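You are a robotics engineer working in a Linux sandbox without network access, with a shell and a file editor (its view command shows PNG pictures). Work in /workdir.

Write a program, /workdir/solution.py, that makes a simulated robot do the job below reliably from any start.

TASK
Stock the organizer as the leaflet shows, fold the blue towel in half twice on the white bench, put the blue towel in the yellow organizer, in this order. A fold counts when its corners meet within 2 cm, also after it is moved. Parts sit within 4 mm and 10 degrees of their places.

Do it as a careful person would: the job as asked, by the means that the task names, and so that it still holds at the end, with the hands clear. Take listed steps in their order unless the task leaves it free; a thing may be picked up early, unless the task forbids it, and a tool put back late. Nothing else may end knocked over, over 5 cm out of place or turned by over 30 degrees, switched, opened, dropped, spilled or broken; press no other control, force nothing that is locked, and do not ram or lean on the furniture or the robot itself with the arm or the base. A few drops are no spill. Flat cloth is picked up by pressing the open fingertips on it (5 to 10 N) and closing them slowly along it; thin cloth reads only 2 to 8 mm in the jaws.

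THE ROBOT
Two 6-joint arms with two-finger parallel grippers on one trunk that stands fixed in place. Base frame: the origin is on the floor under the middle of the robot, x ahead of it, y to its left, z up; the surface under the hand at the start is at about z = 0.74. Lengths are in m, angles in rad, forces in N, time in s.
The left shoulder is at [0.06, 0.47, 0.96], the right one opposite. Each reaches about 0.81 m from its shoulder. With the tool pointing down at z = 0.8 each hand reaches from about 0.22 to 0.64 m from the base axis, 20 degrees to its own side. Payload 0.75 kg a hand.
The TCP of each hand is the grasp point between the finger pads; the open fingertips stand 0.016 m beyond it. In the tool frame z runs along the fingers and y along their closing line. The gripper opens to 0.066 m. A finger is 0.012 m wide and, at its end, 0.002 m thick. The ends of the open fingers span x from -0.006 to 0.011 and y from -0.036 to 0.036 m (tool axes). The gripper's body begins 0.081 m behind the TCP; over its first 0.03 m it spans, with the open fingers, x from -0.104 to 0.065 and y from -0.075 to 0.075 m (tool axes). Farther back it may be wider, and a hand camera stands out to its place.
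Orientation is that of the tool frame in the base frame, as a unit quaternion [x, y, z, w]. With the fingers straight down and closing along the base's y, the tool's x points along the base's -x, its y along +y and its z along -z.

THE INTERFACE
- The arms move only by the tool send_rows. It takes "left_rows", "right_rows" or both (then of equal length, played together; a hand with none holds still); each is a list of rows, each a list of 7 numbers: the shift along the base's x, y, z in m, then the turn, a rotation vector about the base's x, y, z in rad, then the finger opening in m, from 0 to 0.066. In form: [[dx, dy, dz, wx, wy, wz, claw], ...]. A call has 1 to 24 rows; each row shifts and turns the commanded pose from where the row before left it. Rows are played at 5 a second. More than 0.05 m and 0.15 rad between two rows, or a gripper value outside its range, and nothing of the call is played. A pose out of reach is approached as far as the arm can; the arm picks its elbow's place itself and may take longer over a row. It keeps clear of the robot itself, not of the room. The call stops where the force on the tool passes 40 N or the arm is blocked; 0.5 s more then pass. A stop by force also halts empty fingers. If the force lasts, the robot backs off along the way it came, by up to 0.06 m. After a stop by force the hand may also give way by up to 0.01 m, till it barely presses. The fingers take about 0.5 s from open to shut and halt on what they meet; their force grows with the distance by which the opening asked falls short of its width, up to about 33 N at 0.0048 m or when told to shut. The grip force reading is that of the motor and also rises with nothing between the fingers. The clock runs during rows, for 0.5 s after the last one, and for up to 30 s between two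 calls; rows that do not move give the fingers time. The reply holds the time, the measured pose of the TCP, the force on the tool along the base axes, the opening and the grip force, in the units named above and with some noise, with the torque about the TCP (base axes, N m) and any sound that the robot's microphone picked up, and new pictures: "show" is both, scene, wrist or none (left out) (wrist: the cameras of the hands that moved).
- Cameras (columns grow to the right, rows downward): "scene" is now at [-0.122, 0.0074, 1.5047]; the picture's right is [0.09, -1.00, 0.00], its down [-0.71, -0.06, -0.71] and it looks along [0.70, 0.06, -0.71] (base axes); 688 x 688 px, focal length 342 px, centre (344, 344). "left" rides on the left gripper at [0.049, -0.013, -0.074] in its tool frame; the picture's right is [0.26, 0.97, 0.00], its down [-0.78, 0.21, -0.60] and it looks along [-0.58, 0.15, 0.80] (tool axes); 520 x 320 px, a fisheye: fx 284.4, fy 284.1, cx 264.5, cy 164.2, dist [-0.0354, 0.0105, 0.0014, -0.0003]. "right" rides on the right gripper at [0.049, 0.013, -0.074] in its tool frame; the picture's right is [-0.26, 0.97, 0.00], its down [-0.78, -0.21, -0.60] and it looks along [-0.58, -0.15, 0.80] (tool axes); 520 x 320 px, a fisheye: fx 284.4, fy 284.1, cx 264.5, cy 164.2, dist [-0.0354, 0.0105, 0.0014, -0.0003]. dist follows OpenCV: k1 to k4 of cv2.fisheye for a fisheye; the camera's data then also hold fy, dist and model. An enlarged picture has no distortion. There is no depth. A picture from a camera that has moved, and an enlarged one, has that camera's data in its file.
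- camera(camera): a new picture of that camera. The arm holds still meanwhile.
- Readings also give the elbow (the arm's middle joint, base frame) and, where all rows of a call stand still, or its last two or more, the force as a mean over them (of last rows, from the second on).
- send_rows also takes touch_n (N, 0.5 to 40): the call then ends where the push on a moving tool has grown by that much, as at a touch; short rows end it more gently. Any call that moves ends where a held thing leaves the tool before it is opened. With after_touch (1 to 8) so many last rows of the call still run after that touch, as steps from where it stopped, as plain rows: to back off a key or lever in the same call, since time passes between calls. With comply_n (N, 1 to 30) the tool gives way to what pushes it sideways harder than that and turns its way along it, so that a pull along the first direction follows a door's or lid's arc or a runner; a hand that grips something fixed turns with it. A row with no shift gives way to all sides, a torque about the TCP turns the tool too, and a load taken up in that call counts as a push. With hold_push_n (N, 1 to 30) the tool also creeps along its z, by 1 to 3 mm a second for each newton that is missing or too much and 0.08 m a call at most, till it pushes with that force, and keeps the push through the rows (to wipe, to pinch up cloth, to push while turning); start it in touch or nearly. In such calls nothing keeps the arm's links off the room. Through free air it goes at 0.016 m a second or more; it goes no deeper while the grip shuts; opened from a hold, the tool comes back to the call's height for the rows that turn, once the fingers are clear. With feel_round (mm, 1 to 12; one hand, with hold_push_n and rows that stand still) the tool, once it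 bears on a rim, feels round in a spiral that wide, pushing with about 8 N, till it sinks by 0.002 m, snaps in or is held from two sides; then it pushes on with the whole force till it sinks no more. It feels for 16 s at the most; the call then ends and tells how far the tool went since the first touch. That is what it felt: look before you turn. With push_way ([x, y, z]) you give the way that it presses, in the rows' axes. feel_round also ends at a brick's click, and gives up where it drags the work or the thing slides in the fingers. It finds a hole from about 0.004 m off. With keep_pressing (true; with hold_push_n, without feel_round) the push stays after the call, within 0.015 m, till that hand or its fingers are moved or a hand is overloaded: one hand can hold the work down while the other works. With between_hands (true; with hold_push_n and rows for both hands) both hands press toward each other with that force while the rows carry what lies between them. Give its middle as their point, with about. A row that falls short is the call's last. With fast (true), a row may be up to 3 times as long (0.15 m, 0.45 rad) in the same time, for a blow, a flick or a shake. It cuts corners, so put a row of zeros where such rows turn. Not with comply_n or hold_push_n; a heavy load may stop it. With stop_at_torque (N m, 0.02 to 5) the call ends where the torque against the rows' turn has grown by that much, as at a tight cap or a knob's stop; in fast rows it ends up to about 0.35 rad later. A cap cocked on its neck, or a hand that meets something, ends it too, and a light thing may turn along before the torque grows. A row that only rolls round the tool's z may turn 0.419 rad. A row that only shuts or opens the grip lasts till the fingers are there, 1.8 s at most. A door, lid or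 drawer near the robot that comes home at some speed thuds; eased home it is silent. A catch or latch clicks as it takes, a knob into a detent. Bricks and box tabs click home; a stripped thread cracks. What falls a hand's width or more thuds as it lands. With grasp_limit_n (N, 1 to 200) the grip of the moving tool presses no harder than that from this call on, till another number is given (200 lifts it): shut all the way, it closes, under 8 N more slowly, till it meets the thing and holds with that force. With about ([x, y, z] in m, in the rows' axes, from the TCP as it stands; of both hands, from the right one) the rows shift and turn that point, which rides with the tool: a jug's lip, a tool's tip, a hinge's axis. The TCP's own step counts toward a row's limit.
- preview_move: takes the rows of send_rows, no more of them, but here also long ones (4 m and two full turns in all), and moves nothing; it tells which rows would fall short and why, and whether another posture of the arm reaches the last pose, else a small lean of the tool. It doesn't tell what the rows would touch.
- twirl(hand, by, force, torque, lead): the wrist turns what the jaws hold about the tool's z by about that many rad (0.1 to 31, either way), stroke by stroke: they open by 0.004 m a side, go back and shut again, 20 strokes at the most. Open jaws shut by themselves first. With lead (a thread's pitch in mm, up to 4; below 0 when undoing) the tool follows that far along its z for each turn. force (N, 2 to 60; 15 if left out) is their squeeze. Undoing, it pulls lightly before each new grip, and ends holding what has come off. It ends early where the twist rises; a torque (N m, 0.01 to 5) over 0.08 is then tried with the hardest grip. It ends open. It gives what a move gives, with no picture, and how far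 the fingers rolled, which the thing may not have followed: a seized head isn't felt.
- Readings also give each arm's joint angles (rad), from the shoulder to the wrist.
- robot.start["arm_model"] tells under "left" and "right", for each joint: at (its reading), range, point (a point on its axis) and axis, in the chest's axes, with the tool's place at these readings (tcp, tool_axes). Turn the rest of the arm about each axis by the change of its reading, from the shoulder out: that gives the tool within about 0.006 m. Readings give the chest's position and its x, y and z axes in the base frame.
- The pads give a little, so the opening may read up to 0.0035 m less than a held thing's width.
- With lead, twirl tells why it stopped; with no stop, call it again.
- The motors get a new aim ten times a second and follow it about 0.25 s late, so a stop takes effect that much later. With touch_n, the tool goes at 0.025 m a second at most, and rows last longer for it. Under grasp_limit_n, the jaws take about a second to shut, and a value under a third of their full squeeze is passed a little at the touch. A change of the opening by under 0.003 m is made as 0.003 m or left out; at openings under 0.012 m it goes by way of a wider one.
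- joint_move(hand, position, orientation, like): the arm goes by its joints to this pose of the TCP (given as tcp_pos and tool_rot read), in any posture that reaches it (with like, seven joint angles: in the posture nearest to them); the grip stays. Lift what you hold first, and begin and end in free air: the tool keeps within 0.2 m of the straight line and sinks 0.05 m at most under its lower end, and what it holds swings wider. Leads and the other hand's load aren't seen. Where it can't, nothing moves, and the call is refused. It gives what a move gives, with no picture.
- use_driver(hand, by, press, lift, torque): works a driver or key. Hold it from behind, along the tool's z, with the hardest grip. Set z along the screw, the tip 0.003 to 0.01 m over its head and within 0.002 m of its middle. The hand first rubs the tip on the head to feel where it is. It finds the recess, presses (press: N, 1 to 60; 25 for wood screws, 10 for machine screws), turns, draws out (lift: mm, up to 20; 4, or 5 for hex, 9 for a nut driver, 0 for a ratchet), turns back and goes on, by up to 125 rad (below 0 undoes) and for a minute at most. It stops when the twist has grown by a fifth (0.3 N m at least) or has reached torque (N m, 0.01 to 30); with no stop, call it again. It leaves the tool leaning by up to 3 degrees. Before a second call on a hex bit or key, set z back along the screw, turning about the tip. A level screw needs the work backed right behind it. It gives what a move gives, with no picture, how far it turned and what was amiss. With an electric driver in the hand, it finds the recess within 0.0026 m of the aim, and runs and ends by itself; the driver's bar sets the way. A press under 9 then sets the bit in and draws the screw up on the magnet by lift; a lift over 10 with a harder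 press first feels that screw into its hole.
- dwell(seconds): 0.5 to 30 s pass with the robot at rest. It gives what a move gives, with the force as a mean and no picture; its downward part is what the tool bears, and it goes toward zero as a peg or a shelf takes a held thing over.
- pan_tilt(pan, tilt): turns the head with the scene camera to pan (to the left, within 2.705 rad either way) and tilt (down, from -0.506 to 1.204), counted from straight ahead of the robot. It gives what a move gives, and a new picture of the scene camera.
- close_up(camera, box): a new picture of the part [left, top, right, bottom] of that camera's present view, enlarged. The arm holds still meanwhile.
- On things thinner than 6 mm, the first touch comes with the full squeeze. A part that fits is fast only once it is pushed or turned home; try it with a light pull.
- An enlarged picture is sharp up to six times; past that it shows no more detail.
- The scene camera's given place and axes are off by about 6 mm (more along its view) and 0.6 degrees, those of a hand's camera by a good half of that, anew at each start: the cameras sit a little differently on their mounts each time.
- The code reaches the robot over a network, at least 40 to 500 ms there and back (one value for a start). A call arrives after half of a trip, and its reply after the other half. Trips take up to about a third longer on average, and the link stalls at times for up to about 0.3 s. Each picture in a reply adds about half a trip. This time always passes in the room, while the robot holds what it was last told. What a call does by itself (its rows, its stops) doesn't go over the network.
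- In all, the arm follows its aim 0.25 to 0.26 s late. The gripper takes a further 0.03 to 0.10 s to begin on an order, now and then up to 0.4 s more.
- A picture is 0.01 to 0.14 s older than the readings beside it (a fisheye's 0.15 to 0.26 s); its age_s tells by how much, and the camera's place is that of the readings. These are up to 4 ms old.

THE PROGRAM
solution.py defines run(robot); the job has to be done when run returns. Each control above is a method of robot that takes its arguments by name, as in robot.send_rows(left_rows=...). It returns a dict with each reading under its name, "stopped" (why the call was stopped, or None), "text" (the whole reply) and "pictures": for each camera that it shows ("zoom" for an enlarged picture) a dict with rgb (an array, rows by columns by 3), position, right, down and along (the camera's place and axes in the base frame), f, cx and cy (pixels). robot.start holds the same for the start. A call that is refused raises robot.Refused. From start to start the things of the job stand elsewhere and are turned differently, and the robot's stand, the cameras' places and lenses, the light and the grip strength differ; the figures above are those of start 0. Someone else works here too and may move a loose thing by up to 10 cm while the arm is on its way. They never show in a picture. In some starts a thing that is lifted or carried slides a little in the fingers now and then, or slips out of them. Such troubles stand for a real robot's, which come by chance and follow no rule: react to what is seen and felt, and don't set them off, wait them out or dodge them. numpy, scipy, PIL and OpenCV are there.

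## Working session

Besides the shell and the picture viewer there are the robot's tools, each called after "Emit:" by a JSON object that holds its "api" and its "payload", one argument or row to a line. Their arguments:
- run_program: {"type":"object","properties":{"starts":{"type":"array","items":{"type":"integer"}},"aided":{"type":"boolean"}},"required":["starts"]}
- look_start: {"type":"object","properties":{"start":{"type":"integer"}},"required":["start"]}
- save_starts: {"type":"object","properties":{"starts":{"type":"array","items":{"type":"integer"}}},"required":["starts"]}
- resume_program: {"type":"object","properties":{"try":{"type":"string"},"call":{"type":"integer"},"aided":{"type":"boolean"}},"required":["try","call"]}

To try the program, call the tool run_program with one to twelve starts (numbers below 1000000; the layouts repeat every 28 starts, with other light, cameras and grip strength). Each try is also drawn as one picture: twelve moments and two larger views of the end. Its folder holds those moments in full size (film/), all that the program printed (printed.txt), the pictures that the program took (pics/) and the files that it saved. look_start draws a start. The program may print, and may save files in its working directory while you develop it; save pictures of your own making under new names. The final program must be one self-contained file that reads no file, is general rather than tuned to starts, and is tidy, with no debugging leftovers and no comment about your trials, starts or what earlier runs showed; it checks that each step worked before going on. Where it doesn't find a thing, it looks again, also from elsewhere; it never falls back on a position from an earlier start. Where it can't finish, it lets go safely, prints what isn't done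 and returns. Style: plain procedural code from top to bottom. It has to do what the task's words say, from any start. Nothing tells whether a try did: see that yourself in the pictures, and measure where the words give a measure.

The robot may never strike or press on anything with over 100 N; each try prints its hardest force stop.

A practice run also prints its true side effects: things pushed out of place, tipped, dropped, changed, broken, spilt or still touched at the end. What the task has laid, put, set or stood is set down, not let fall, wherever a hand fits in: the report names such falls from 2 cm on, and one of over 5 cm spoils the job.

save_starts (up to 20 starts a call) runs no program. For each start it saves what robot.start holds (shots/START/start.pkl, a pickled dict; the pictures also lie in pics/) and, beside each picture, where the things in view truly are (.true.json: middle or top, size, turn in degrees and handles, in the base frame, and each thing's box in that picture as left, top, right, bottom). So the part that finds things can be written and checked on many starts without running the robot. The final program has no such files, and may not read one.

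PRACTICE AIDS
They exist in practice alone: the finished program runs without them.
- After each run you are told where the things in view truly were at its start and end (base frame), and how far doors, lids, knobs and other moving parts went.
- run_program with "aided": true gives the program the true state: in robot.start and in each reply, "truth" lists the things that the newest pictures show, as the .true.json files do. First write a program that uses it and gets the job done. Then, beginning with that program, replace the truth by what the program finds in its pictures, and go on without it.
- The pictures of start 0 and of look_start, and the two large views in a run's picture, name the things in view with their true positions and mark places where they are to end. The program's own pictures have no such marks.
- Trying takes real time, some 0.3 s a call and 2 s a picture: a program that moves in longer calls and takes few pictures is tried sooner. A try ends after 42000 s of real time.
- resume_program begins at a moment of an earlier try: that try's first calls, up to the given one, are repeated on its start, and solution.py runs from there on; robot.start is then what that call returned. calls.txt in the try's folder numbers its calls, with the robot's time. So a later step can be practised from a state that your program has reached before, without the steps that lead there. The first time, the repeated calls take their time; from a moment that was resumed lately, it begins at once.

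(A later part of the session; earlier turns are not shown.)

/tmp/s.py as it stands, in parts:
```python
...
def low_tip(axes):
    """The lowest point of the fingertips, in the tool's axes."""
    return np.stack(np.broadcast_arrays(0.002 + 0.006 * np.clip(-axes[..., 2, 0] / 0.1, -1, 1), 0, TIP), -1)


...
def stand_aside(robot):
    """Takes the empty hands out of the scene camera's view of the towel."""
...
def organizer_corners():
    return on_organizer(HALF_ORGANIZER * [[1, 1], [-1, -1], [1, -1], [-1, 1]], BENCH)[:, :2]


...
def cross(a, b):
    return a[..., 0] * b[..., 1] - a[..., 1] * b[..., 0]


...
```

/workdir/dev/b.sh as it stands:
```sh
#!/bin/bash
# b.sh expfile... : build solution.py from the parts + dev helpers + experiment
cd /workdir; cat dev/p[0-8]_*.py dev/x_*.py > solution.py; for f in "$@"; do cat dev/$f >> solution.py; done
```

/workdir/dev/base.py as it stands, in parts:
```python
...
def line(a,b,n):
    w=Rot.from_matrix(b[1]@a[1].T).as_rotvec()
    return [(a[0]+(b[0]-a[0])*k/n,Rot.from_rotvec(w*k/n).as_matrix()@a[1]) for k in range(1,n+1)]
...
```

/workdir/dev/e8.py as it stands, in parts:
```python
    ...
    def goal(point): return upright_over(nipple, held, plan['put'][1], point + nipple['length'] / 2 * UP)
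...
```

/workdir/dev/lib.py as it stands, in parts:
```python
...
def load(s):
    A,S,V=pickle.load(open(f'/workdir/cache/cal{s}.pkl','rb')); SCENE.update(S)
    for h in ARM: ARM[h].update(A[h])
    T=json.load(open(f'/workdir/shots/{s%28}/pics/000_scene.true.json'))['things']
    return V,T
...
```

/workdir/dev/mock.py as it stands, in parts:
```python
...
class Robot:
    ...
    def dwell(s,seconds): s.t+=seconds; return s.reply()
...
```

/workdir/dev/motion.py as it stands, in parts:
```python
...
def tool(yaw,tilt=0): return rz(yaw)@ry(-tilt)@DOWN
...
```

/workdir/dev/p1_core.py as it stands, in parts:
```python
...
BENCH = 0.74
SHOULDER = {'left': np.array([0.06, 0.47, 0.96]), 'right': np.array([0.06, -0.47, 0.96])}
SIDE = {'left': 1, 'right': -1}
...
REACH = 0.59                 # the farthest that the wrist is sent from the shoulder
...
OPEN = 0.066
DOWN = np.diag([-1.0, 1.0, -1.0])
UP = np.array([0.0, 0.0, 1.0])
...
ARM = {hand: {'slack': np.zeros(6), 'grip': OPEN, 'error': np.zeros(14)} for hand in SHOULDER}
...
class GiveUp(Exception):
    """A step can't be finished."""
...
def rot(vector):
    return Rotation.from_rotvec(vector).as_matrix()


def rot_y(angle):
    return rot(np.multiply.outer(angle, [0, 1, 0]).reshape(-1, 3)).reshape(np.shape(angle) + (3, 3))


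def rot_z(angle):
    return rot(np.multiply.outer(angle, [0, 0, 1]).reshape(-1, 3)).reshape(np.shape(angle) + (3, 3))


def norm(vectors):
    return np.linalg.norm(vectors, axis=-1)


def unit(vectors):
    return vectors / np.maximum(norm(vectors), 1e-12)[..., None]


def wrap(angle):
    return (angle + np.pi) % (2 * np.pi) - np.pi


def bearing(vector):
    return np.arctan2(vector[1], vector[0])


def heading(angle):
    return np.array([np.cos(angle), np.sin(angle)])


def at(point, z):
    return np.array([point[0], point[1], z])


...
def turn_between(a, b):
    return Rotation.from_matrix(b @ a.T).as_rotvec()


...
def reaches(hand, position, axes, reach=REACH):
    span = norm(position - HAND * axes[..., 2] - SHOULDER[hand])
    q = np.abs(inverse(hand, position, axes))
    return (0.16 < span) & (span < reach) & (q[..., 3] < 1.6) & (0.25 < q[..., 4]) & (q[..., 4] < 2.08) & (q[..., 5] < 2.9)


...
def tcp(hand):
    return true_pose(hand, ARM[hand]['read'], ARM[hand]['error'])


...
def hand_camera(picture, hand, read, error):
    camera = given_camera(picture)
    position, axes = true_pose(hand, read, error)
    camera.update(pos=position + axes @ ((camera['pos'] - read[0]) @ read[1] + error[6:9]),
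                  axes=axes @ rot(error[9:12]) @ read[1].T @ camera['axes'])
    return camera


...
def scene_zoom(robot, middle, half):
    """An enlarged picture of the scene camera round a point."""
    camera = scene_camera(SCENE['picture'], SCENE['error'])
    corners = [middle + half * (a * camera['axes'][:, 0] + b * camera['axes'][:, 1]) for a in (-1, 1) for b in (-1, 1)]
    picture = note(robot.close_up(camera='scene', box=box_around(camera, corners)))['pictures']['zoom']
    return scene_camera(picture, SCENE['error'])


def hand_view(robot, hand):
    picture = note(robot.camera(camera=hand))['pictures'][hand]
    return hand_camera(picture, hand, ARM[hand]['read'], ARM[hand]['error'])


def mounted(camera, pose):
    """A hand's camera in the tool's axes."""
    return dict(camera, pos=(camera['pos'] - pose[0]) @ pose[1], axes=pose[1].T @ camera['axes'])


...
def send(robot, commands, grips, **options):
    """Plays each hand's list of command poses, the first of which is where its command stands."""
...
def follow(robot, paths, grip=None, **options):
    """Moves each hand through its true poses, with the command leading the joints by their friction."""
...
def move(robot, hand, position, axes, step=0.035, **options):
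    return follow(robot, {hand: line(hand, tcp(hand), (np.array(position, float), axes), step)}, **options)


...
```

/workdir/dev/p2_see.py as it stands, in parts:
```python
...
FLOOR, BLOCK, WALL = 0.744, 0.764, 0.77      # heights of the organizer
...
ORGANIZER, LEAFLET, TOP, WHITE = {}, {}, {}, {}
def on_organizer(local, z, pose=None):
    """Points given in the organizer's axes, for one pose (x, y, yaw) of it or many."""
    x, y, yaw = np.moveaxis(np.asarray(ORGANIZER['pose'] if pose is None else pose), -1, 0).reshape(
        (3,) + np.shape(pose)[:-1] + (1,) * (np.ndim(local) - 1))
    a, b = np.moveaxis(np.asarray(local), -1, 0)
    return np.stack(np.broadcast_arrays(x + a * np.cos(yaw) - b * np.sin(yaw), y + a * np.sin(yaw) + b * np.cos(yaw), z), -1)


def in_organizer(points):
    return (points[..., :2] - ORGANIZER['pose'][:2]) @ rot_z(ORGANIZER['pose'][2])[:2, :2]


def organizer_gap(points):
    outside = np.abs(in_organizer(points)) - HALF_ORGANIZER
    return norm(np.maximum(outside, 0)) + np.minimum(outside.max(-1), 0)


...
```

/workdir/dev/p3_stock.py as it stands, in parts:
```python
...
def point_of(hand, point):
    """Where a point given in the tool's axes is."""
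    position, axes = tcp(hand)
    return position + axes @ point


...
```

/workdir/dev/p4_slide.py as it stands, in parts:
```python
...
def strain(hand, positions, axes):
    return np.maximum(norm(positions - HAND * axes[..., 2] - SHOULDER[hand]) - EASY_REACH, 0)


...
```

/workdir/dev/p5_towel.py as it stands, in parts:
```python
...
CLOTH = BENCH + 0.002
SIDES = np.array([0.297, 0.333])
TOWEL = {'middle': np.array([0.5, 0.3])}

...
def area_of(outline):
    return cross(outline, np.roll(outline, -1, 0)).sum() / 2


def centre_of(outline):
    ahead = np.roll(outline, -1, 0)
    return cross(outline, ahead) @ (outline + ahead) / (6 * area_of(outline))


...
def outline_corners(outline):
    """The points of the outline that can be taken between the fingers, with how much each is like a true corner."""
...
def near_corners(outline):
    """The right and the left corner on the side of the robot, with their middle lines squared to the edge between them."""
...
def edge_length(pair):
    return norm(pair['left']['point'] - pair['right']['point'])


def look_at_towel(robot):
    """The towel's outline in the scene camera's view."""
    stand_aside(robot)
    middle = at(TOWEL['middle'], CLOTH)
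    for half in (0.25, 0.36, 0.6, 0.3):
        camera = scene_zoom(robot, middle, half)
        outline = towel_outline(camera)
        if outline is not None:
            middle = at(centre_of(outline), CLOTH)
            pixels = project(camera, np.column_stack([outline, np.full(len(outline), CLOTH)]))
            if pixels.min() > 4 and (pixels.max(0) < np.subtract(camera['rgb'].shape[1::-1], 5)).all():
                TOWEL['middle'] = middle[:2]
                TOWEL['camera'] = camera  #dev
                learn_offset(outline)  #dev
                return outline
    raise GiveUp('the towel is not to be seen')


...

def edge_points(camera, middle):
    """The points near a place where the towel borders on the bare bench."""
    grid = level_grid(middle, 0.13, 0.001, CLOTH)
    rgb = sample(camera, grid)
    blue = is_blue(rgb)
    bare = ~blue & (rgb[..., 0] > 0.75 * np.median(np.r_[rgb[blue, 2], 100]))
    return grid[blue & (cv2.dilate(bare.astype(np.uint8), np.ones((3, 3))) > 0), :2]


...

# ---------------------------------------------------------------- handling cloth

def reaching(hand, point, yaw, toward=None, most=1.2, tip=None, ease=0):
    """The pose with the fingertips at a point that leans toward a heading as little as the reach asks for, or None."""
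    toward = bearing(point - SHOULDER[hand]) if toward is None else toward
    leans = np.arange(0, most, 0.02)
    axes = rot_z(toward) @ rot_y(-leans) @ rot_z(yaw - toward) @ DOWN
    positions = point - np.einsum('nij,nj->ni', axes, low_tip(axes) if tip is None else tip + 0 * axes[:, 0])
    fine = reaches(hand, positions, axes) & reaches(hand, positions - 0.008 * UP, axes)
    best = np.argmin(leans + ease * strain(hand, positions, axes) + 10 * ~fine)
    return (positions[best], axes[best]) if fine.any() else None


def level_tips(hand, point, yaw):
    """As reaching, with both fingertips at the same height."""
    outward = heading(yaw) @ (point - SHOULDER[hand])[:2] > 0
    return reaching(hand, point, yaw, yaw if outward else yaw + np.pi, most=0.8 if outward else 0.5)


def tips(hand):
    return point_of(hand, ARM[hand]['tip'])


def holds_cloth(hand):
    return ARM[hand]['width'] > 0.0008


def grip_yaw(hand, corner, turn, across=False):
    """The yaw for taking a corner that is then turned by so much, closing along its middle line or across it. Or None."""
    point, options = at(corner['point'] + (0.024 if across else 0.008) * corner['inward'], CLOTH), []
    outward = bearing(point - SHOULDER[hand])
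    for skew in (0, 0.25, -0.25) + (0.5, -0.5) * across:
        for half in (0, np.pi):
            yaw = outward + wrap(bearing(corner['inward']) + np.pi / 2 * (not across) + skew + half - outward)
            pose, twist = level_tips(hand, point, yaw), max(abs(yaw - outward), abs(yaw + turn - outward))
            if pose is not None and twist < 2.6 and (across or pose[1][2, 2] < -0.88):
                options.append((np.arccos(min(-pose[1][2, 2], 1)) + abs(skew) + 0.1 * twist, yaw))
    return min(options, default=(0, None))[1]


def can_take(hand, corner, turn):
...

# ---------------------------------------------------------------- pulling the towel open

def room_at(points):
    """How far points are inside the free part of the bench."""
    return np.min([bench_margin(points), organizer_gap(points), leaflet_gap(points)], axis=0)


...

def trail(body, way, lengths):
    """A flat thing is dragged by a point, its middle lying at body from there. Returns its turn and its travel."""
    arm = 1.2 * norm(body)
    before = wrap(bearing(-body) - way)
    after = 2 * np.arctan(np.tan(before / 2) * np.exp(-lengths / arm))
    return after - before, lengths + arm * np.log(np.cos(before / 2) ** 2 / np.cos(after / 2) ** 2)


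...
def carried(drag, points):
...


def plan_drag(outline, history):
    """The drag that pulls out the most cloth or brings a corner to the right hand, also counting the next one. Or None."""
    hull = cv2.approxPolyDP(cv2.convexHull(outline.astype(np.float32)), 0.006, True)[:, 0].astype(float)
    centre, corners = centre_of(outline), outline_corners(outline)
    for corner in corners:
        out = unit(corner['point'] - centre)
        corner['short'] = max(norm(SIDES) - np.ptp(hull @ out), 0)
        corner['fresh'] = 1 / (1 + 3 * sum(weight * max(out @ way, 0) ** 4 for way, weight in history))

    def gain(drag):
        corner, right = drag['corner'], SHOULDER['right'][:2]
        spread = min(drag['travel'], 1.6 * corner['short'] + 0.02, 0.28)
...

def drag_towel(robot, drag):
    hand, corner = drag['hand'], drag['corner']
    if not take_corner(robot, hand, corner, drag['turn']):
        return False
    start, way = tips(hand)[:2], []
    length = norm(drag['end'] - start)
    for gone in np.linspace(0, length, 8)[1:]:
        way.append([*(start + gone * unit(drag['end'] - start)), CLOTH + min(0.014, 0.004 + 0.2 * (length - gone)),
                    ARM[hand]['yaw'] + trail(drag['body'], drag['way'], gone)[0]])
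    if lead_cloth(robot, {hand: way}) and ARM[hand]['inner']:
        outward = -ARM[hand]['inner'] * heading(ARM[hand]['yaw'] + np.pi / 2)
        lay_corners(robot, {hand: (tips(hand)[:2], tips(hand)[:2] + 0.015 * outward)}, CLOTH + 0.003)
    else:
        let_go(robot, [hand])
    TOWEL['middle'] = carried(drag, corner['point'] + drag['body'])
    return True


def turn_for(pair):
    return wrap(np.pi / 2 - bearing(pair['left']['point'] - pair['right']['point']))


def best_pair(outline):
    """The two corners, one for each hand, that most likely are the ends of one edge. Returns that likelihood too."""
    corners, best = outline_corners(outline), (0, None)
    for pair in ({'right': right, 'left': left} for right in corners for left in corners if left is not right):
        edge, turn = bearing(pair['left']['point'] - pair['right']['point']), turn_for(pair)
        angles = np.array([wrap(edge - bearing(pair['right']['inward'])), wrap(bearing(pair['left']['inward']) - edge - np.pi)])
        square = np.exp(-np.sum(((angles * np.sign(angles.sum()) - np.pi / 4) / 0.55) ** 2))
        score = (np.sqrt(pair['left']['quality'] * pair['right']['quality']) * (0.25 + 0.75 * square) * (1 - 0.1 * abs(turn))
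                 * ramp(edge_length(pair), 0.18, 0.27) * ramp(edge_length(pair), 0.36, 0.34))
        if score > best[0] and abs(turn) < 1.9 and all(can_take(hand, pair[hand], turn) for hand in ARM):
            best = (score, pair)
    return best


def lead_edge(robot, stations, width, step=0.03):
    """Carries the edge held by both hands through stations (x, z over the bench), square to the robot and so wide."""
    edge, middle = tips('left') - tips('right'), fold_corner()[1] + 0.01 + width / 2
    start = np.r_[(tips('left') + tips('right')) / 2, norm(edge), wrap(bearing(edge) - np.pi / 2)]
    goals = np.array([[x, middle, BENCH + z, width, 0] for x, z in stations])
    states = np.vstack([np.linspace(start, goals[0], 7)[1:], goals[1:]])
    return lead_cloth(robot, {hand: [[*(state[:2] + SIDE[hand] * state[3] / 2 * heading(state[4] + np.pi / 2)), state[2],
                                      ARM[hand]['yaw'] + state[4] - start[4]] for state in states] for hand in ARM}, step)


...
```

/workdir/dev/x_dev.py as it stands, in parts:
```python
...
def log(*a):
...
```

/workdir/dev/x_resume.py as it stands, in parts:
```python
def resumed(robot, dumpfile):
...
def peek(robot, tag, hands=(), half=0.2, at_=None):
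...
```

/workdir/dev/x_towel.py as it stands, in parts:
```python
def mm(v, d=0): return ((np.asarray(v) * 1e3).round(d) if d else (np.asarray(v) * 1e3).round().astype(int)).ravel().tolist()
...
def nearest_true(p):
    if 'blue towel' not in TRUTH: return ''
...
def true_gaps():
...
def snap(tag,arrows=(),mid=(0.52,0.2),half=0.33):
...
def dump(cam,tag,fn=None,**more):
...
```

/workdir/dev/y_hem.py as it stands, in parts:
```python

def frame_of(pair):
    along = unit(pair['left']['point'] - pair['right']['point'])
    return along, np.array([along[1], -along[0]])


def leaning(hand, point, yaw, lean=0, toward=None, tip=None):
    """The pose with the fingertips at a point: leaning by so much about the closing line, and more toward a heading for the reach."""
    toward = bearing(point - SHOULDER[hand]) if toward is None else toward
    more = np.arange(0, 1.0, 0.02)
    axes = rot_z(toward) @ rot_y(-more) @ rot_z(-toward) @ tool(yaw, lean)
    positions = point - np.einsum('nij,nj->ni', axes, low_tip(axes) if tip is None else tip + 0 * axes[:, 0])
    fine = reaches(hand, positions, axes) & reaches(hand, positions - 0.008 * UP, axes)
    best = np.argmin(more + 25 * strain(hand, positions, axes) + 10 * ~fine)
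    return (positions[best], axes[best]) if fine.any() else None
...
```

View /workdir/view/a.png

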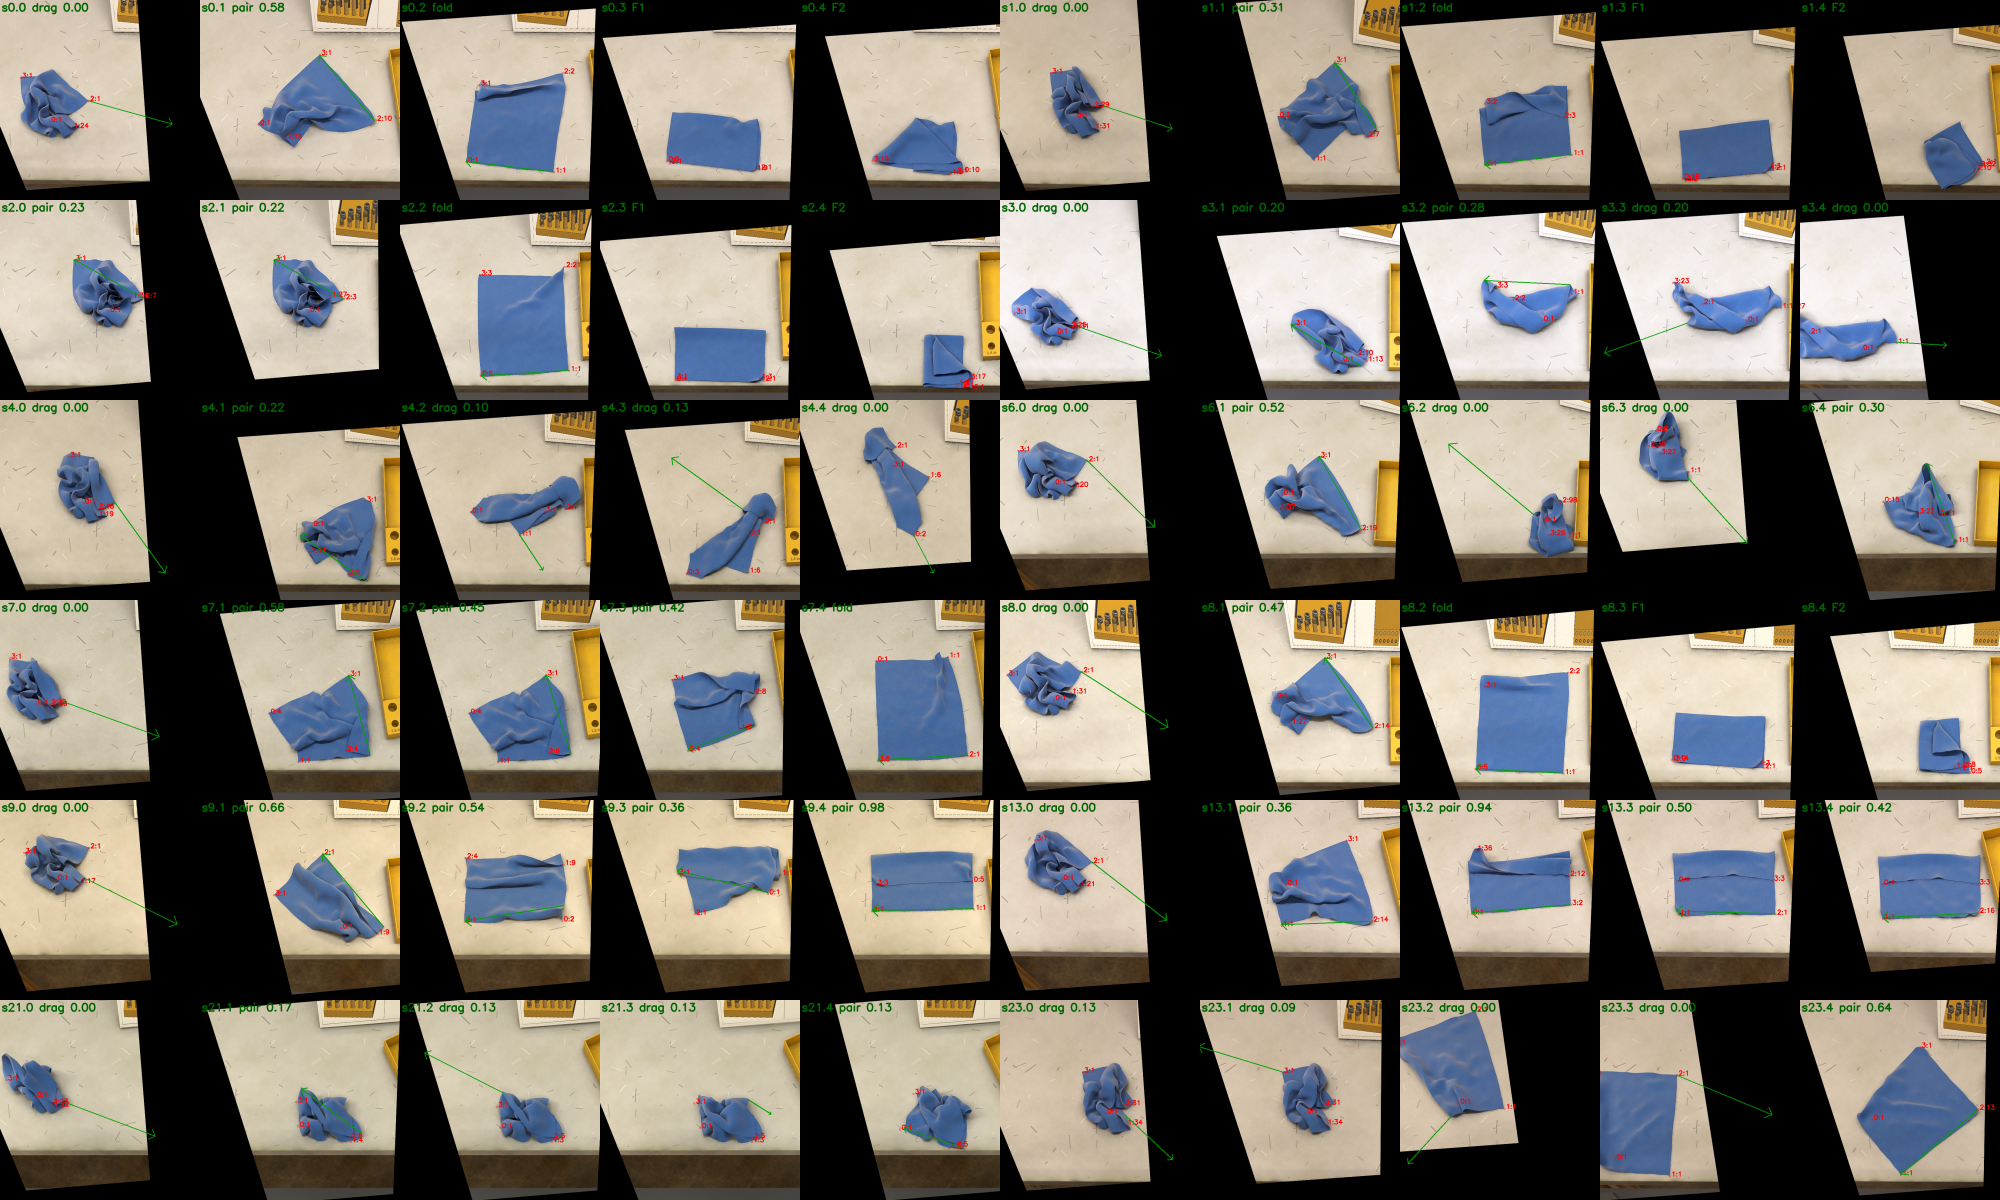

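```bash
cd /workdir; sed -n 1,25p dev/cloth.py | cut -c1-160; grep -n "^def \|^[A-Z_]* = " dev/p2_see.py dev/p3_stock.py | cut -d: -f3 | tr '\n' ';' | cut -c1-3500
```

```text
# local cloth model (dev only): XPBD grid with plastic hinges, bench + self friction. z=0 is the bench.
import sys; sys.path.insert(0,'/workdir/dev')
import numpy as np,cv2,jit
SRC='''
cnt=0
for b in range(NB):
    c=0.0*G
    for k in range(BL[b,0],BL[b,1]):
        q=(X[T[k,0]]+X[T[k,1]]+X[T[k,2]])*0.33333333
        TC[k]=q
        c+=q
    BC[b]=c*BW[b]
for i in range(N):
    p=X[i]
    for b in range(NB):
        d=p-BC[b]
        if dot(d,d)<BR2:
            for k in range(BL[b,0],BL[b,1]):
                d=p-TC[k]
                if dot(d,d)<TR2 and cnt<19000:
                    q=U[i]-TU[k]
                    if dot(q,q)>NEAR2:
                        p0=X[T[k,0]]
                        e1=X[T[k,1]]-p0
                        e2=X[T[k,2]]-p0
HALF_ORGANIZER = np.array([0.165, 0.128])    # its x runs from the labels to the tray;THREAD = 0.0129                              # the length of a nipple's threaded ends;KINDS = {'brass';NIPPLES = [dict(KINDS[kind], kind=kind, name=f'{1.5 + size / 2;def on_organizer(local, z, pose=None);def in_organizer(points);def organizer_gap(points);def ground(points);def seat_of(nipple);def ramp(values, zero, one);def white_of(cameras);def read_view(camera, source, hidden=None);FINGER = np.array([(0.016, -0.004, 0.008, 0.0, 0.003), (-0.034, -0.024, 0.022, 0.006, 0.02), (-0.081, -0.026, 0.026, 0.008, 0.028)]);def finger_points(opening, side);def finger_hulls(opening);def hand_look(robot, hand);def blanked(view, clouds);def scene_look(robot, middle, half);def climb(score, start, steps, rounds=4);def edge_strength(view, points, outward);def find_bench(views);def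 bench_margin(points);def organizer_pattern(local);def organizer_likeness(view, points);def fit_holes(view, pose, turn);def fit_block(views, nipple);def find_organizer(view);def find_leaflet(views);def nipple_outline(nipple, middle, axis, margin=0.0);def without(view, nipples);def nipple_axes(eye, middles, axes);def ring(along, radius, degrees);def nipple_pattern(nipple);def nipple_scores(views, nipple, middles, axes);def resting(nipple, rows);def row_of(nipple);def rest_at(nipple, row);def fit_resting(views, nipple, row, step=0.002);def likelihood(views, nipple, rows);def best_place(views, nipple, lying);def find_nipples(views, postures);def nipple_edges(view, nipple, middles, axes);def fit_closely(view, nipple);BODY = [((0, 0, -0.096), (0.03, 0.075, 0.015)), ((0.056, 0, -0.082), (0.011, 0.025, 0.011)),;MAP = level_grid((0.55, 0.05), 0.8, 0.002)[200;MARGINS = {0.002;def gripper_points(opening);def height_map(but=None);def widened(heights, margin);def height_at(heights, points);def sunk(heights, points, positions, axes);def travel(robot, hand, goal, heights, load=(), grip=None);def park(robot, hand);def look_pose(hand, near, nipple, points, worth, opening, load=None);def point_of(hand, point);def lift(robot, hand, height, step=0.006);def aim(robot, hand, point, target, within);PADS = np.array([0.0015, 0, 0.008])    # the point of the tool that is put on a nipple's axis;GRIPS = [(tilt, depth) for tilt in (0, 0.15, 0.3, 0.42, 0.55, 0.68, 0.8, 0.95, -0.15, -0.3, -0.55, -0.8, -0.95);UPRIGHT = rot_z(np.radians(np.arange(0, 360, 15)));AWKWARD = np.array([10 * max(tilt - 0.35, 0) + 3 * max(-tilt, 0) for tilt, _ in GRIPS])    # for finding a hole;def opening_for(nipple);def frames_of(nipple);def grasps(hand, nipple, middle, frames, layers);def carry_plan(hand, picks, puts, middle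);def plan_move(nipple, aside=False);def next_move();def place_organizer(pose);def in_state(state);def look_over_bench(robot);def bore_shows(view, nipple);def check_nipples(views);def search_nipples(robot, hand_views);def foot_of(nipple, held);def fit_held(view, pose, nipple, held);def upright_at(nipple, held, axes, foot);def look_at_held(robot, hand, nipple, held);NUDGES = 0.001 * np.array([(-0.4, 0), (-0.7, 0), (-0.5, 1.2), (-0.5, -1.2), (-2.2, 0), (1.2, 0), (-0.5, 0), (-1, 2.2), (-1, -2.2)]);def holding(hand, nipple);def take(robot, nipple, plan, hand_views);def let_go_of(robot, hand, nipple, state);def stand(robot, hand, nipple, held, axes, spot);def sinks_in(robot, hand, foot, rim);def measure_hole(robot, hand, nipple, held, axes);def seat(robot, hand, nipple, held, axes);def stock_organizer(robot, hand_views);
```

```bash
cd /workdir; cp dev/p5_towel.py dev/old_p5_026.py; python3 - <<'E'
import re
s=open('dev/old_p5_026.py').read()
def part(a,b): return s[s.index(a):s.index(b)]
see=s[:s.index('def edge_points(')]
see=see.replace('''def look_at_towel(robot):''','''def frame_of(pair):
    """The ways along the edge between two corners, from right to left, and away from the robot."""
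    along = unit(pair['left']['point'] - pair['right']['point'])
    return along, np.array([along[1], -along[0]])


def box_of(outline):
    """The smallest box round an outline: its middle, its long and short side and the long one's heading."""
    middle, (a, b), angle = cv2.minAreaRect(outline.astype(np.float32))
    return np.array(middle), max(a, b), min(a, b), np.radians(angle) + np.pi / 2 * (b > a)


def look_at_towel(robot):''')
handle='''# ---------------------------------------------------------------- handling cloth

def reaching(hand, point, yaw, lean=0, toward=None, most=1.2, tip=None):
    """The pose with the fingertips at a point that leans so much, and more toward a heading as the reach asks for. Or None."""
    toward = bearing(point - SHOULDER[hand]) if toward is None else toward
    more = np.arange(0, most, 0.02)
    axes = rot_z(toward) @ rot_y(-more) @ rot_z(-toward) @ tool(yaw, lean)
    positions = point - np.einsum('nij,nj->ni', axes, low_tip(axes) if tip is None else tip + 0 * axes[:, 0])
    fine = reaches(hand, positions, axes) & reaches(hand, positions - 0.008 * UP, axes)
    best = np.argmin(more + 25 * strain(hand, positions, axes) + 10 * ~fine)
    return (positions[best], axes[best]) if fine.any() else None


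def level_tips(hand, point, yaw, lean=0, most=0.8):
    """As reaching, with both fingertips at the same height."""
    outward = heading(yaw) @ (point - SHOULDER[hand])[:2] > 0
    return reaching(hand, point, yaw, lean, yaw if outward else yaw + np.pi, most - lean if outward else min(most, 0.5))


def effort(hand, pose):
    return np.arccos(min(-pose[1][2, 2], 1)) + 15 * strain(hand, *pose)


def rolled(pose, yaw, angle):
    """The pose turned about its fingertips so that the finger to the left of the heading yaw stands higher."""
    axes = rot(angle * at(heading(yaw), 0)) @ pose[1]
    return pose[0] + (pose[1] - axes) @ low_tip(axes), axes


def tips(hand):
    return point_of(hand, ARM[hand]['tip'])


def holds_cloth(hand):
    return 'tip' in ARM[hand] and ARM[hand]['width'] > 0.0008


def follow_on(robot, paths, **options):
    """Follows the paths to their ends, also where the joints' friction is read as a force and stops the call."""
    count, done = max(map(len, paths.values())), 0
    paths = {hand: [tcp(hand)] + path + path[-1:] * (count - len(path)) for hand, path in paths.items()}
    for _ in range(3):
        reply = follow(robot, {hand: path[done + 1:] for hand, path in paths.items()}, **options)
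        if not reply['stopped']:
            break
        done = min(np.argmin(sum(norm([pose[0] for pose in path] - tcp(hand)[0]) for hand, path in paths.items())), count - 1)
    return reply


def hover(robot, grips):
    """Brings each hand's open fingertips over the pose of its grip. Returns the hands' cameras."""
    paths = {}
    for hand, grip in grips.items():
        (position, axes), path = grip['pose'], [tcp(hand)]
        if norm((path[0][0] - position)[:2]) > 0.05:
            path += line(hand, path[-1], (at(position, 0.89) - 0.03 * axes[:, 2] * [1, 1, 0], axes), 0.048)
        paths[hand] = path[1:] + line(hand, path[-1], (position + 0.035 * UP, axes), 0.048)
        ARM[hand]['grip'] = grip['opening']
    pictures = follow_on(robot, paths, show='wrist')['pictures']
    return {hand: hand_camera(pictures[hand], hand, ARM[hand]['read'], ARM[hand]['error']) if hand in pictures
            else hand_view(robot, hand) for hand in grips}


def press_down(robot, grips):
    """Sets the fingertips down from just over their poses, making up for where the joints' friction leaves them."""
    poses = {hand: grip['pose'] for hand, grip in grips.items()}
    follow(robot, {hand: line(hand, tcp(hand), (position + 0.01 * UP, axes), 0.02) for hand, (position, axes) in poses.items()})
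    follow(robot, {hand: line(hand, tcp(hand), (position - at(0.5 * (tcp(hand)[0] - position), 0.007), axes), 0.007)
                   for hand, (position, axes) in poses.items()})
    for hand, grip in grips.items():
        ARM[hand].update(tip=low_tip(grip['pose'][1]), yaw=grip['yaw'], lean=grip.get('lean', 0))
    log('    down', *[(mm(tcp(hand)[0] - p), mm(turn_between(a, tcp(hand)[1]))) for hand, (p, a) in poses.items()])


def rub(robot, goals, push, step=0.007):
    """Moves each hand's fingers slowly to an opening while their tips press and drift by a shift."""
    start = {hand: ARM[hand]['grip'] for hand in goals}
    shares = np.linspace(0, 1, int(max(abs(opening - start[hand]) for hand, (opening, _) in goals.items()) / step) + 2)
    for _ in range(2):
        shares = np.r_[shares[0], shares[0], shares, 1]
        reply = send(robot, {hand: [(share * at(drift, 0), DOWN) for share in shares] for hand, (_, drift) in goals.items()},
                     {hand: start[hand] + (opening - start[hand]) * shares[1:] for hand, (opening, _) in goals.items()},
                     hold_push_n=push, push_way=[0, 0, -1])
        if not reply['stopped']:
            break
        done = min((ARM[hand]['width'] - start[hand]) / (opening - start[hand]) for hand, (opening, _) in goals.items())
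        shares = np.unique(np.r_[shares[shares > done], 1])
    for hand, (opening, _) in goals.items():
        ARM[hand]['slack'][1], ARM[hand]['grip'] = 1, opening


def raise_tips(robot, hands, height):
    follow_on(robot, {hand: line(hand, tcp(hand), (tcp(hand)[0] + (BENCH + height - tips(hand)[2]) * UP, tcp(hand)[1]), 0.012)
                      for hand in hands})


def leave_cloth(robot, hands):
    raise_tips(robot, hands, max(tips(hand)[2] for hand in hands) - BENCH + 0.045)
    for hand in hands:
        del ARM[hand]['tip']


def let_go(robot, hands, opening=0.03):
    send(robot, {hand: [ARM[hand]['read']] * 3 for hand in hands}, {hand: [0.012, opening] for hand in hands})
    leave_cloth(robot, hands)


def close_on_cloth(robot, grips, push=7, step=0.007):
    """Presses the open fingertips down and closes them slowly. Tells whether all of them hold cloth, and else lets go."""
    press_down(robot, grips)
    rub(robot, {hand: (0, grip['drift']) for hand, grip in grips.items()}, push, step)
    raise_tips(robot, grips, 0.014)
    log('    closed', *[(hand, ARM[hand]['width'], nearest_true(tips(hand))) for hand in grips])
    if all(map(holds_cloth, grips)):
        return True
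    let_go(robot, list(grips))
    return False


def grip_yaw(hand, corner, turn, across=False):
    """The yaw for taking a corner that is then turned by so much, closing along its middle line or across it. Or None."""
    point, options = at(corner['point'] + (0.024 if across else 0.008) * corner['inward'], CLOTH), []
    outward = bearing(point - SHOULDER[hand])
    for skew in (0, 0.25, -0.25) + (0.5, -0.5) * across:
        for half in (0, np.pi):
            yaw = outward + wrap(bearing(corner['inward']) + np.pi / 2 * (not across) + skew + half - outward)
            pose = level_tips(hand, point, yaw, most=0.8 if across else 0.5)
            twist = max(abs(yaw - outward), abs(yaw + turn - outward))
            if pose is not None and twist < 2.6:
                options.append((effort(hand, pose) + abs(skew) + 0.1 * twist, yaw))
    return min(options, default=(0, None))[1]


def can_take(hand, corner, turn):
    return (room_at(corner['point']) > 0.01 and organizer_gap(corner['point']) > 0.035
            and any(grip_yaw(hand, corner, turn, across) is not None for across in (False, True)))


def nip(robot, hand, corner, turn):
    """Takes a corner by its tip, with one finger on the cloth and the other pressed on the bench just outside it."""
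    corner, yaw = dict(corner), grip_yaw(hand, corner, turn)
    if yaw is None:
        return False
    side = np.sign(heading(yaw + np.pi / 2) @ corner['inward'])
    for bite in (0.026, 0.03):
        middle = bite * corner['inward'] - (bite + 0.01) / 2 * side * heading(yaw + np.pi / 2)
        pose = level_tips(hand, at(corner['point'] + middle, CLOTH), yaw, most=0.56)
        grip = {'pose': pose, 'yaw': yaw, 'opening': bite + 0.01, 'drift': (0, 0)}
        seen = None if pose is None else corner_in(hover(robot, {hand: grip})[hand], corner)
        if seen is None:
            log('   nip: not seen', hand, pose is None)
            break
        log('   nip', hand, 'seen', mm(seen - corner['point']), 'effort %.2f' % effort(hand, pose), nearest_true(at(seen, CLOTH)))
        grip['pose'] = rolled((pose[0] + at(seen - corner['point'], 0), pose[1]), yaw, 0.05 * side)
        ARM[hand]['inner'] = side
        if close_on_cloth(robot, {hand: grip}, step=0.013):
            return True
        corner['point'] = seen
    return False


def pinch(robot, hand, corner, turn, inset=0.026):
    """Takes a corner with a finger on either side of it."""
    yaw = grip_yaw(hand, corner, turn, across=True)
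    pose = None if yaw is None else level_tips(hand, at(corner['point'] + inset * corner['inward'], CLOTH), yaw)
    if pose is None:
        return False
    log('   pinch', hand, 'effort %.2f' % effort(hand, pose), nearest_true(at(corner['point'], CLOTH)))
    grips, ARM[hand]['inner'] = {hand: {'pose': pose, 'yaw': yaw, 'opening': OPEN, 'drift': (0, 0)}}, 0
    return corner_in(hover(robot, grips)[hand], corner) is not None and close_on_cloth(robot, grips, step=0.013)


def take_corner(robot, hand, corner, turn):
    if nip(robot, hand, corner, turn) or pinch(robot, hand, corner, turn) or pinch(robot, hand, corner, turn, 0.036):
        return True
    TOWEL['missed'].append(corner['point'])
    return False


def lead_cloth(robot, ways, step=0.03):
    """Leads the held cloth through each hand's points (x, y, z, yaw). Tells whether all of them still hold it."""
    ways = {hand: np.vstack([np.r_[tips(hand), ARM[hand]['yaw']], way]) for hand, way in ways.items()}
    lengths = np.max([norm(np.diff(way, axis=0) * [1, 1, 1, 0.2]) for way in ways.values()], axis=0)
    along = np.r_[0, np.cumsum(lengths + 1e-6)]
    shares, paths = np.linspace(0, along[-1], int(along[-1] / step) + 2)[1:], {}
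    for hand, way in ways.items():
        paths[hand] = [tcp(hand)]
        for point in np.column_stack([np.interp(shares, along, column) for column in way.T]):
            pose = reaching(hand, point[:3], point[3], ARM[hand]['lean'], tip=ARM[hand]['tip'])
            if pose is None: log('    OUT OF REACH', hand, point)  #dev
            paths[hand].append(pose or paths[hand][-1])
        ARM[hand]['yaw'] = way[-1, 3]
    follow_on(robot, {hand: path[1:] for hand, path in paths.items()})
    return all(map(holds_cloth, ways))


def smooth_out(robot, hands):
    """Sets the held corners down where they are and lets go, stroking those that are held by their tips outward."""
    for _ in range(2):
        if max(abs(tips(hand)[2] - CLOTH - 0.004) for hand in hands) > 0.003:
            lead_cloth(robot, {hand: [[*tips(hand)[:2], CLOTH + 0.004, ARM[hand]['yaw']]] for hand in hands}, 0.012)
    send(robot, {hand: [ARM[hand]['read']] * 2 for hand in hands}, {hand: [0.009] for hand in hands})
    ends = {hand: tips(hand)[:2] - 0.017 * ARM[hand]['inner'] * heading(ARM[hand]['yaw'] + np.pi / 2) for hand in hands}
    lead_cloth(robot, {hand: [[*end, CLOTH + z, ARM[hand]['yaw']] for z in (0.003, -0.003)] for hand, end in ends.items()}, 0.007)
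    let_go(robot, hands, 0.016)


def shove(robot, point, end, turn, level=CLOTH):
    """Presses the open fingertips on the towel and slides and turns it with them. Tells whether a hand reaches."""
    turn += np.clip(0.6 * turn, -0.25, 0.25)
    shares = np.linspace(0, 1, int(max(norm(end - point) / 0.02, abs(turn) / 0.1)) + 2)

    def path(hand, yaw, shares):
        return [level_tips(hand, at(point + share * (end - point), level), yaw + share * turn) for share in shares]

    options = []
    for hand in ARM:
        for yaw in bearing((point + end) / 2 - SHOULDER[hand][:2]) - turn / 2 + np.linspace(-1.2, 1.2, 9):
            poses = path(hand, yaw, np.linspace(0, 1, 7))
            if all(pose is not None for pose in poses):
                options.append((max(effort(hand, pose) for pose in poses), hand, yaw))
    if not options:
        return False
    _, hand, yaw = min(options)
    poses = [pose for pose in path(hand, yaw, shares) if pose is not None]
    grips = {hand: {'pose': (poses[0][0] + 0.002 * UP, poses[0][1]), 'yaw': yaw, 'opening': OPEN}}
    hover(robot, grips)
    press_down(robot, grips)
    lower = min(tips(hand)[2] - level - 0.002, 0.01) * UP
    follow(robot, {hand: [(position + lower, axes) for position, axes in poses[:1] + poses]}, hold_push_n=14, push_way=[0, 0, -1])
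    log('   shoved', hand, mm(tcp(hand)[0] - poses[-1][0]), mm(turn_between(poses[-1][1], tcp(hand)[1])), ARM[hand]['force'])
    leave_cloth(robot, [hand])
    TOWEL['middle'] = end
    return True


'''
opening=part('# ---------------------------------------------------------------- pulling the towel open','def drag_towel(')
opening=opening.replace("centre, corners = centre_of(outline), outline_corners(outline)","centre, corners = centre_of(outline), worth_trying(outline)")
opening=opening.replace('''def trail(body''','''def worth_trying(outline):
    """The outline's corners, those counting less where a grip has failed."""
    return [dict(corner, quality=corner['quality'] * 0.2 ** sum(norm(corner['point'] - point) < 0.03 for point in TOWEL['missed']))
            for corner in outline_corners(outline)]


def trail(body''')
opening+='''def drag_towel(robot, drag):
    hand, corner = drag['hand'], drag['corner']
    if not take_corner(robot, hand, corner, drag['turn']):
        return False
    start, way = tips(hand)[:2], []
    length = norm(drag['end'] - start)
    for gone in np.linspace(0, length, 8)[1:]:
        way.append([*(start + gone * unit(drag['end'] - start)), CLOTH + min(0.014, 0.004 + 0.2 * (length - gone)),
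                    ARM[hand]['yaw'] + trail(drag['body'], drag['way'], gone)[0]])
    lead_cloth(robot, {hand: way})
    smooth_out(robot, [hand])
    TOWEL['middle'] = carried(drag, corner['point'] + drag['body'])
    return True


def fold_corner():
    """Where the towel's near right corner is to lie for folding."""
    x = max(TOP['edges'][0] + 0.035, 0.275)
    return np.array([x, max(organizer_corners()[:, 1].max() + 0.04, np.interp(x, [0.29, 0.39], [0.01, -0.04]))])


def hang_out(robot, hand):
    """Lifts the towel by the one hand that holds it till it hangs free, and draws it out on the bench."""
    (x, y), start, yaw = fold_corner(), tips(hand)[:2], wrap(ARM[hand]['yaw'])
    first, last = ((x + 0.1, y + 0.05), (x + 0.12, y + 0.42)) if hand == 'left' else ((x + 0.04, y + 0.17), (x + 0.16, y + 0.06))
    first, last, ARM[hand]['yaw'] = np.array(first), np.array(last), yaw
    end = -0.5 * SIDE[hand] + np.clip(yaw + 0.5 * SIDE[hand], -1.2, 1.2)
    ARM[hand]['lean'] = 0
    lead_cloth(robot, {hand: [[*start, max(tips(hand)[2], BENCH + 0.12), yaw], [*first, BENCH + 0.45, end]]}, 0.04)
    robot.dwell(seconds=1)
    lead_cloth(robot, {hand: [[*(first + share * (last - first)), BENCH + z, end]
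                              for share, z in ((0.12, 0.39), (0.45, 0.24), (0.85, 0.08), (1, 0.02))]})
    smooth_out(robot, [hand])
    TOWEL['middle'] = (first + last) / 2


def shake_out(robot, outline):
    """Hangs a tangled towel from one point, which leaves a true corner lying free at its other end."""
    corners = sorted(worth_trying(outline), key=lambda corner: -corner['quality'])
    corner = next((corner for corner in corners if corner['quality'] > 0.2 and can_take('left', corner, 0)), None)
    if corner is not None and take_corner(robot, 'left', corner, 0):
        return hang_out(robot, 'left')
    inside = outline[::10] + 0.03 * unit(centre_of(outline) - outline[::10])
    for hand in ARM:
        for point in inside[np.argsort(-room_at(inside))]:
            yaw = bearing(point - SHOULDER[hand][:2])
            pose = level_tips(hand, at(point, CLOTH + 0.003), yaw)
            if pose is not None and room_at(point) > 0.02 and all(norm(point - missed) > 0.03 for missed in TOWEL['missed']):
                grips, ARM[hand]['inner'] = {hand: {'pose': pose, 'yaw': yaw, 'opening': OPEN, 'drift': (0, 0)}}, 0
                hover(robot, grips)
                TOWEL['missed'].append(point)
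                return close_on_cloth(robot, grips, step=0.013) and hang_out(robot, hand)
    raise GiveUp('the towel lies out of reach')


'''
opening+=part('def turn_for(','def lead_edge(').replace("corners, best = outline_corners(outline), (0, None)","corners, best = worth_trying(outline), (0, None)")
opening+='''def lead_edge(robot, stations, width, y, step=0.03):
    """Carries the edge held by both hands through stations (x, z over the bench), square to the robot, so wide and about y."""
    edge = tips('left') - tips('right')
    start = np.r_[(tips('left') + tips('right')) / 2, norm(edge), wrap(bearing(edge) - np.pi / 2)]
    goals = np.array([[x, y, BENCH + z, width, 0] for x, z in stations])
    states = np.vstack([np.linspace(start, goals[0], 7)[1:], goals[1:]])
    return lead_cloth(robot, {hand: [[*(state[:2] + SIDE[hand] * state[3] / 2 * heading(state[4] + np.pi / 2)), state[2],
                                      ARM[hand]['yaw'] + state[4] - start[4]] for state in states] for hand in ARM}, step)


def hang_and_lay(robot, width, length, y, spare=0.0):
    """Lifts the held edge till the towel hangs free, so long, and lays its lower half down. Returns the corners that lie, or None."""
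    x = fold_corner()[0] + spare
    lead_cloth(robot, {hand: [[*tips(hand)[:2], BENCH + 0.08, ARM[hand]['yaw']]] for hand in ARM})
    if not all(map(holds_cloth, ARM)) or not lead_edge(robot, [(x - 0.02, length + 0.035)], width, y, 0.04):
        return None
    robot.dwell(seconds=1)
    peek(robot, 'hang', at_=np.array([x, y, 0.88]), half=0.24)
    stations = [(max(x - 0.07, 0.22), length + 0.015), (x - 0.025, length - 0.015), (x + 0.045, length - 0.07)]
    last = [x + 0.115, length - 0.155]
    for _ in range(3):
        if not lead_edge(robot, stations + [last], width, y):
            return None
        camera = scene_zoom(robot, np.array([x + 0.06, y, CLOTH]), 0.24)
        outline = towel_outline(camera)
        if outline is None:
            return None
        lying = near_corners(outline)
        short = x - min(corner['point'][0] for corner in lying.values())
        dump(camera, 'half'); log('   lying', mm(x), *[(mm(c['point']), '%.0f' % np.degrees(c['angle']), mm(c['straight']), nearest_true(at(c['point'], CLOTH))) for c in lying.values()], mm(edge_length(lying)), true_gaps())
        if short < 0.01 or last[0] > 0.58:
            break
        last[0], stations = min(last[0] + short + 0.005, 0.59), []
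    TOWEL['middle'] = np.array([x + 0.12, y])
    return lying


def lay_rest(robot, lying):
    """Lays what still hangs down behind the part that lies, and lets go."""
    for hand in ARM:
        if 'tip' in ARM[hand] and not holds_cloth(hand):
            let_go(robot, [hand])
    hands = [hand for hand in ARM if 'tip' in ARM[hand]]
    if len(hands) == 1:
        stand_aside(robot)
        hang_out(robot, hands[0])
    elif hands:
        x = min((fold_corner()[0] if lying is None else lying['right']['point'][0]) + 0.19, 0.6)
        lead_cloth(robot, {hand: [[x + more, tips(hand)[1], BENCH + z, ARM[hand]['yaw']] for more, z in ((-0.03, 0.08), (0, 0.02))]
                           for hand in hands})
        let_go(robot, hands)


def spread_towel(robot, pair):
    """Hangs the towel from two corners and lays it down, so that its other two lie flat in front of the robot."""
    if not take_corner(robot, 'right', pair['right'], turn_for(pair)):
        return False
    if not take_corner(robot, 'left', pair['left'], turn_for(pair)):
        smooth_out(robot, ['right'])
        return False
    width = np.clip(norm(tips('left') - tips('right')) - 0.004, 0.24, 0.3)
    lay_rest(robot, hang_and_lay(robot, width, 0.3 if width > 0.285 else 0.315, fold_corner()[1] + 0.02 + width / 2))
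    return True


'''
see=see.replace("TOWEL = {'middle': np.array([0.5, 0.3])}","TOWEL = {'middle': np.array([0.5, 0.3]), 'missed': []}")
open('dev/p5_towel.py','w').write(see+handle+opening.rstrip('\n')+'\n')
E
cat > dev/p6_fold.py <<'E'


# ---------------------------------------------------------------- folding the towel

def full_edge(pair):
    """Which of the towel's sides lies flat between these corners, or None."""
    side = int(edge_length(pair) > 0.306)
    square = all(abs(corner['angle'] - np.pi / 2) < 0.4 for corner in pair.values())
    return side if square and -0.024 < edge_length(pair) - SIDES[side] < 0.012 else None


def gathering(hand, corner):
    """The grip that gathers a ridge across a flat corner, its inner finger standing still. It leaves the corner flat. Or None."""
    options, opening = [], 0.052
    for skew in (0, 0.2, -0.2, 0.4, -0.4):
        way = heading(bearing(corner['inward']) + skew)
        yaw = bearing(way) + SIDE[hand] * np.pi / 2
        pose = level_tips(hand, at(corner['point'] + 0.014 * corner['inward'] + opening / 2 * way, CLOTH), yaw, most=0.6)
        if pose is not None:
            options.append((effort(hand, pose) + 2 * abs(skew), {'pose': pose, 'yaw': yaw, 'opening': opening, 'drift': opening / 2 * way}))
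    return min(options, key=lambda option: option[0], default=(0, None))[1]


def straddling(hand, corner, lean=0.5):
    """The grip with a finger on either side of a corner, which takes all of its layers. Or None."""
    yaw = bearing(corner['inward'])
    pose = level_tips(hand, at(corner['point'] + 0.025 * corner['inward'], CLOTH), yaw, lean, 0.95)
    return pose and {'pose': pose, 'yaw': yaw, 'lean': lean, 'opening': OPEN, 'drift': 0.007 * corner['inward']}


def pair_grips(pair, layers):
    """Both hands' grips for two flat corners, or None."""
    grips = {hand: gathering(hand, corner) if layers == 1 else straddling(hand, corner) for hand, corner in pair.items()}
    grips['right'] = grips['right'] or straddling('right', pair['right'], 0)
    return grips if all(grips[hand] and room_at(pair[hand]['point']) > -0.002 for hand in ARM) else None


def take_pair(robot, pair, layers):
    """Takes two flat corners. Returns for each hand its grip, with how far it holds along the edge and behind it. Or None."""
    grips, (along, ahead) = pair_grips(pair, layers), frame_of(pair)
    for hand, camera in hover(robot, grips).items():
        seen = corner_in(camera, pair[hand])
        dump(camera, 'over_' + hand[0]); log('   over', hand, seen is not None and (mm(seen - pair[hand]['point']), nearest_true(at(seen, CLOTH))))
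        if seen is None or norm(seen - pair[hand]['point']) > 0.02:
            return None
        position, axes = grips[hand]['pose']
        grips[hand].update(pose=(position + at(seen - pair[hand]['point'], 0), axes), corner=seen)
    if not close_on_cloth(robot, grips, 12 if layers == 1 else 7):
        return None
    for hand, grip in grips.items():
        grip['held'] = np.array([along, ahead]) @ (tips(hand)[:2] - grip['corner'])
        grip['drift'] = grip['drift'] @ rot_z(grip['yaw'])[:2, :2]
    log('   held', *[mm(grip['held']) for grip in grips.values()], true_gaps()); peek(robot, 'held', list(ARM))
    return grips


def places_on(lying, grips, width, layers):
    """Where the fingertips go to lay the held corners on the lying ones. With two layers, the left ones count alone."""
    frame = np.array(frame_of(lying))
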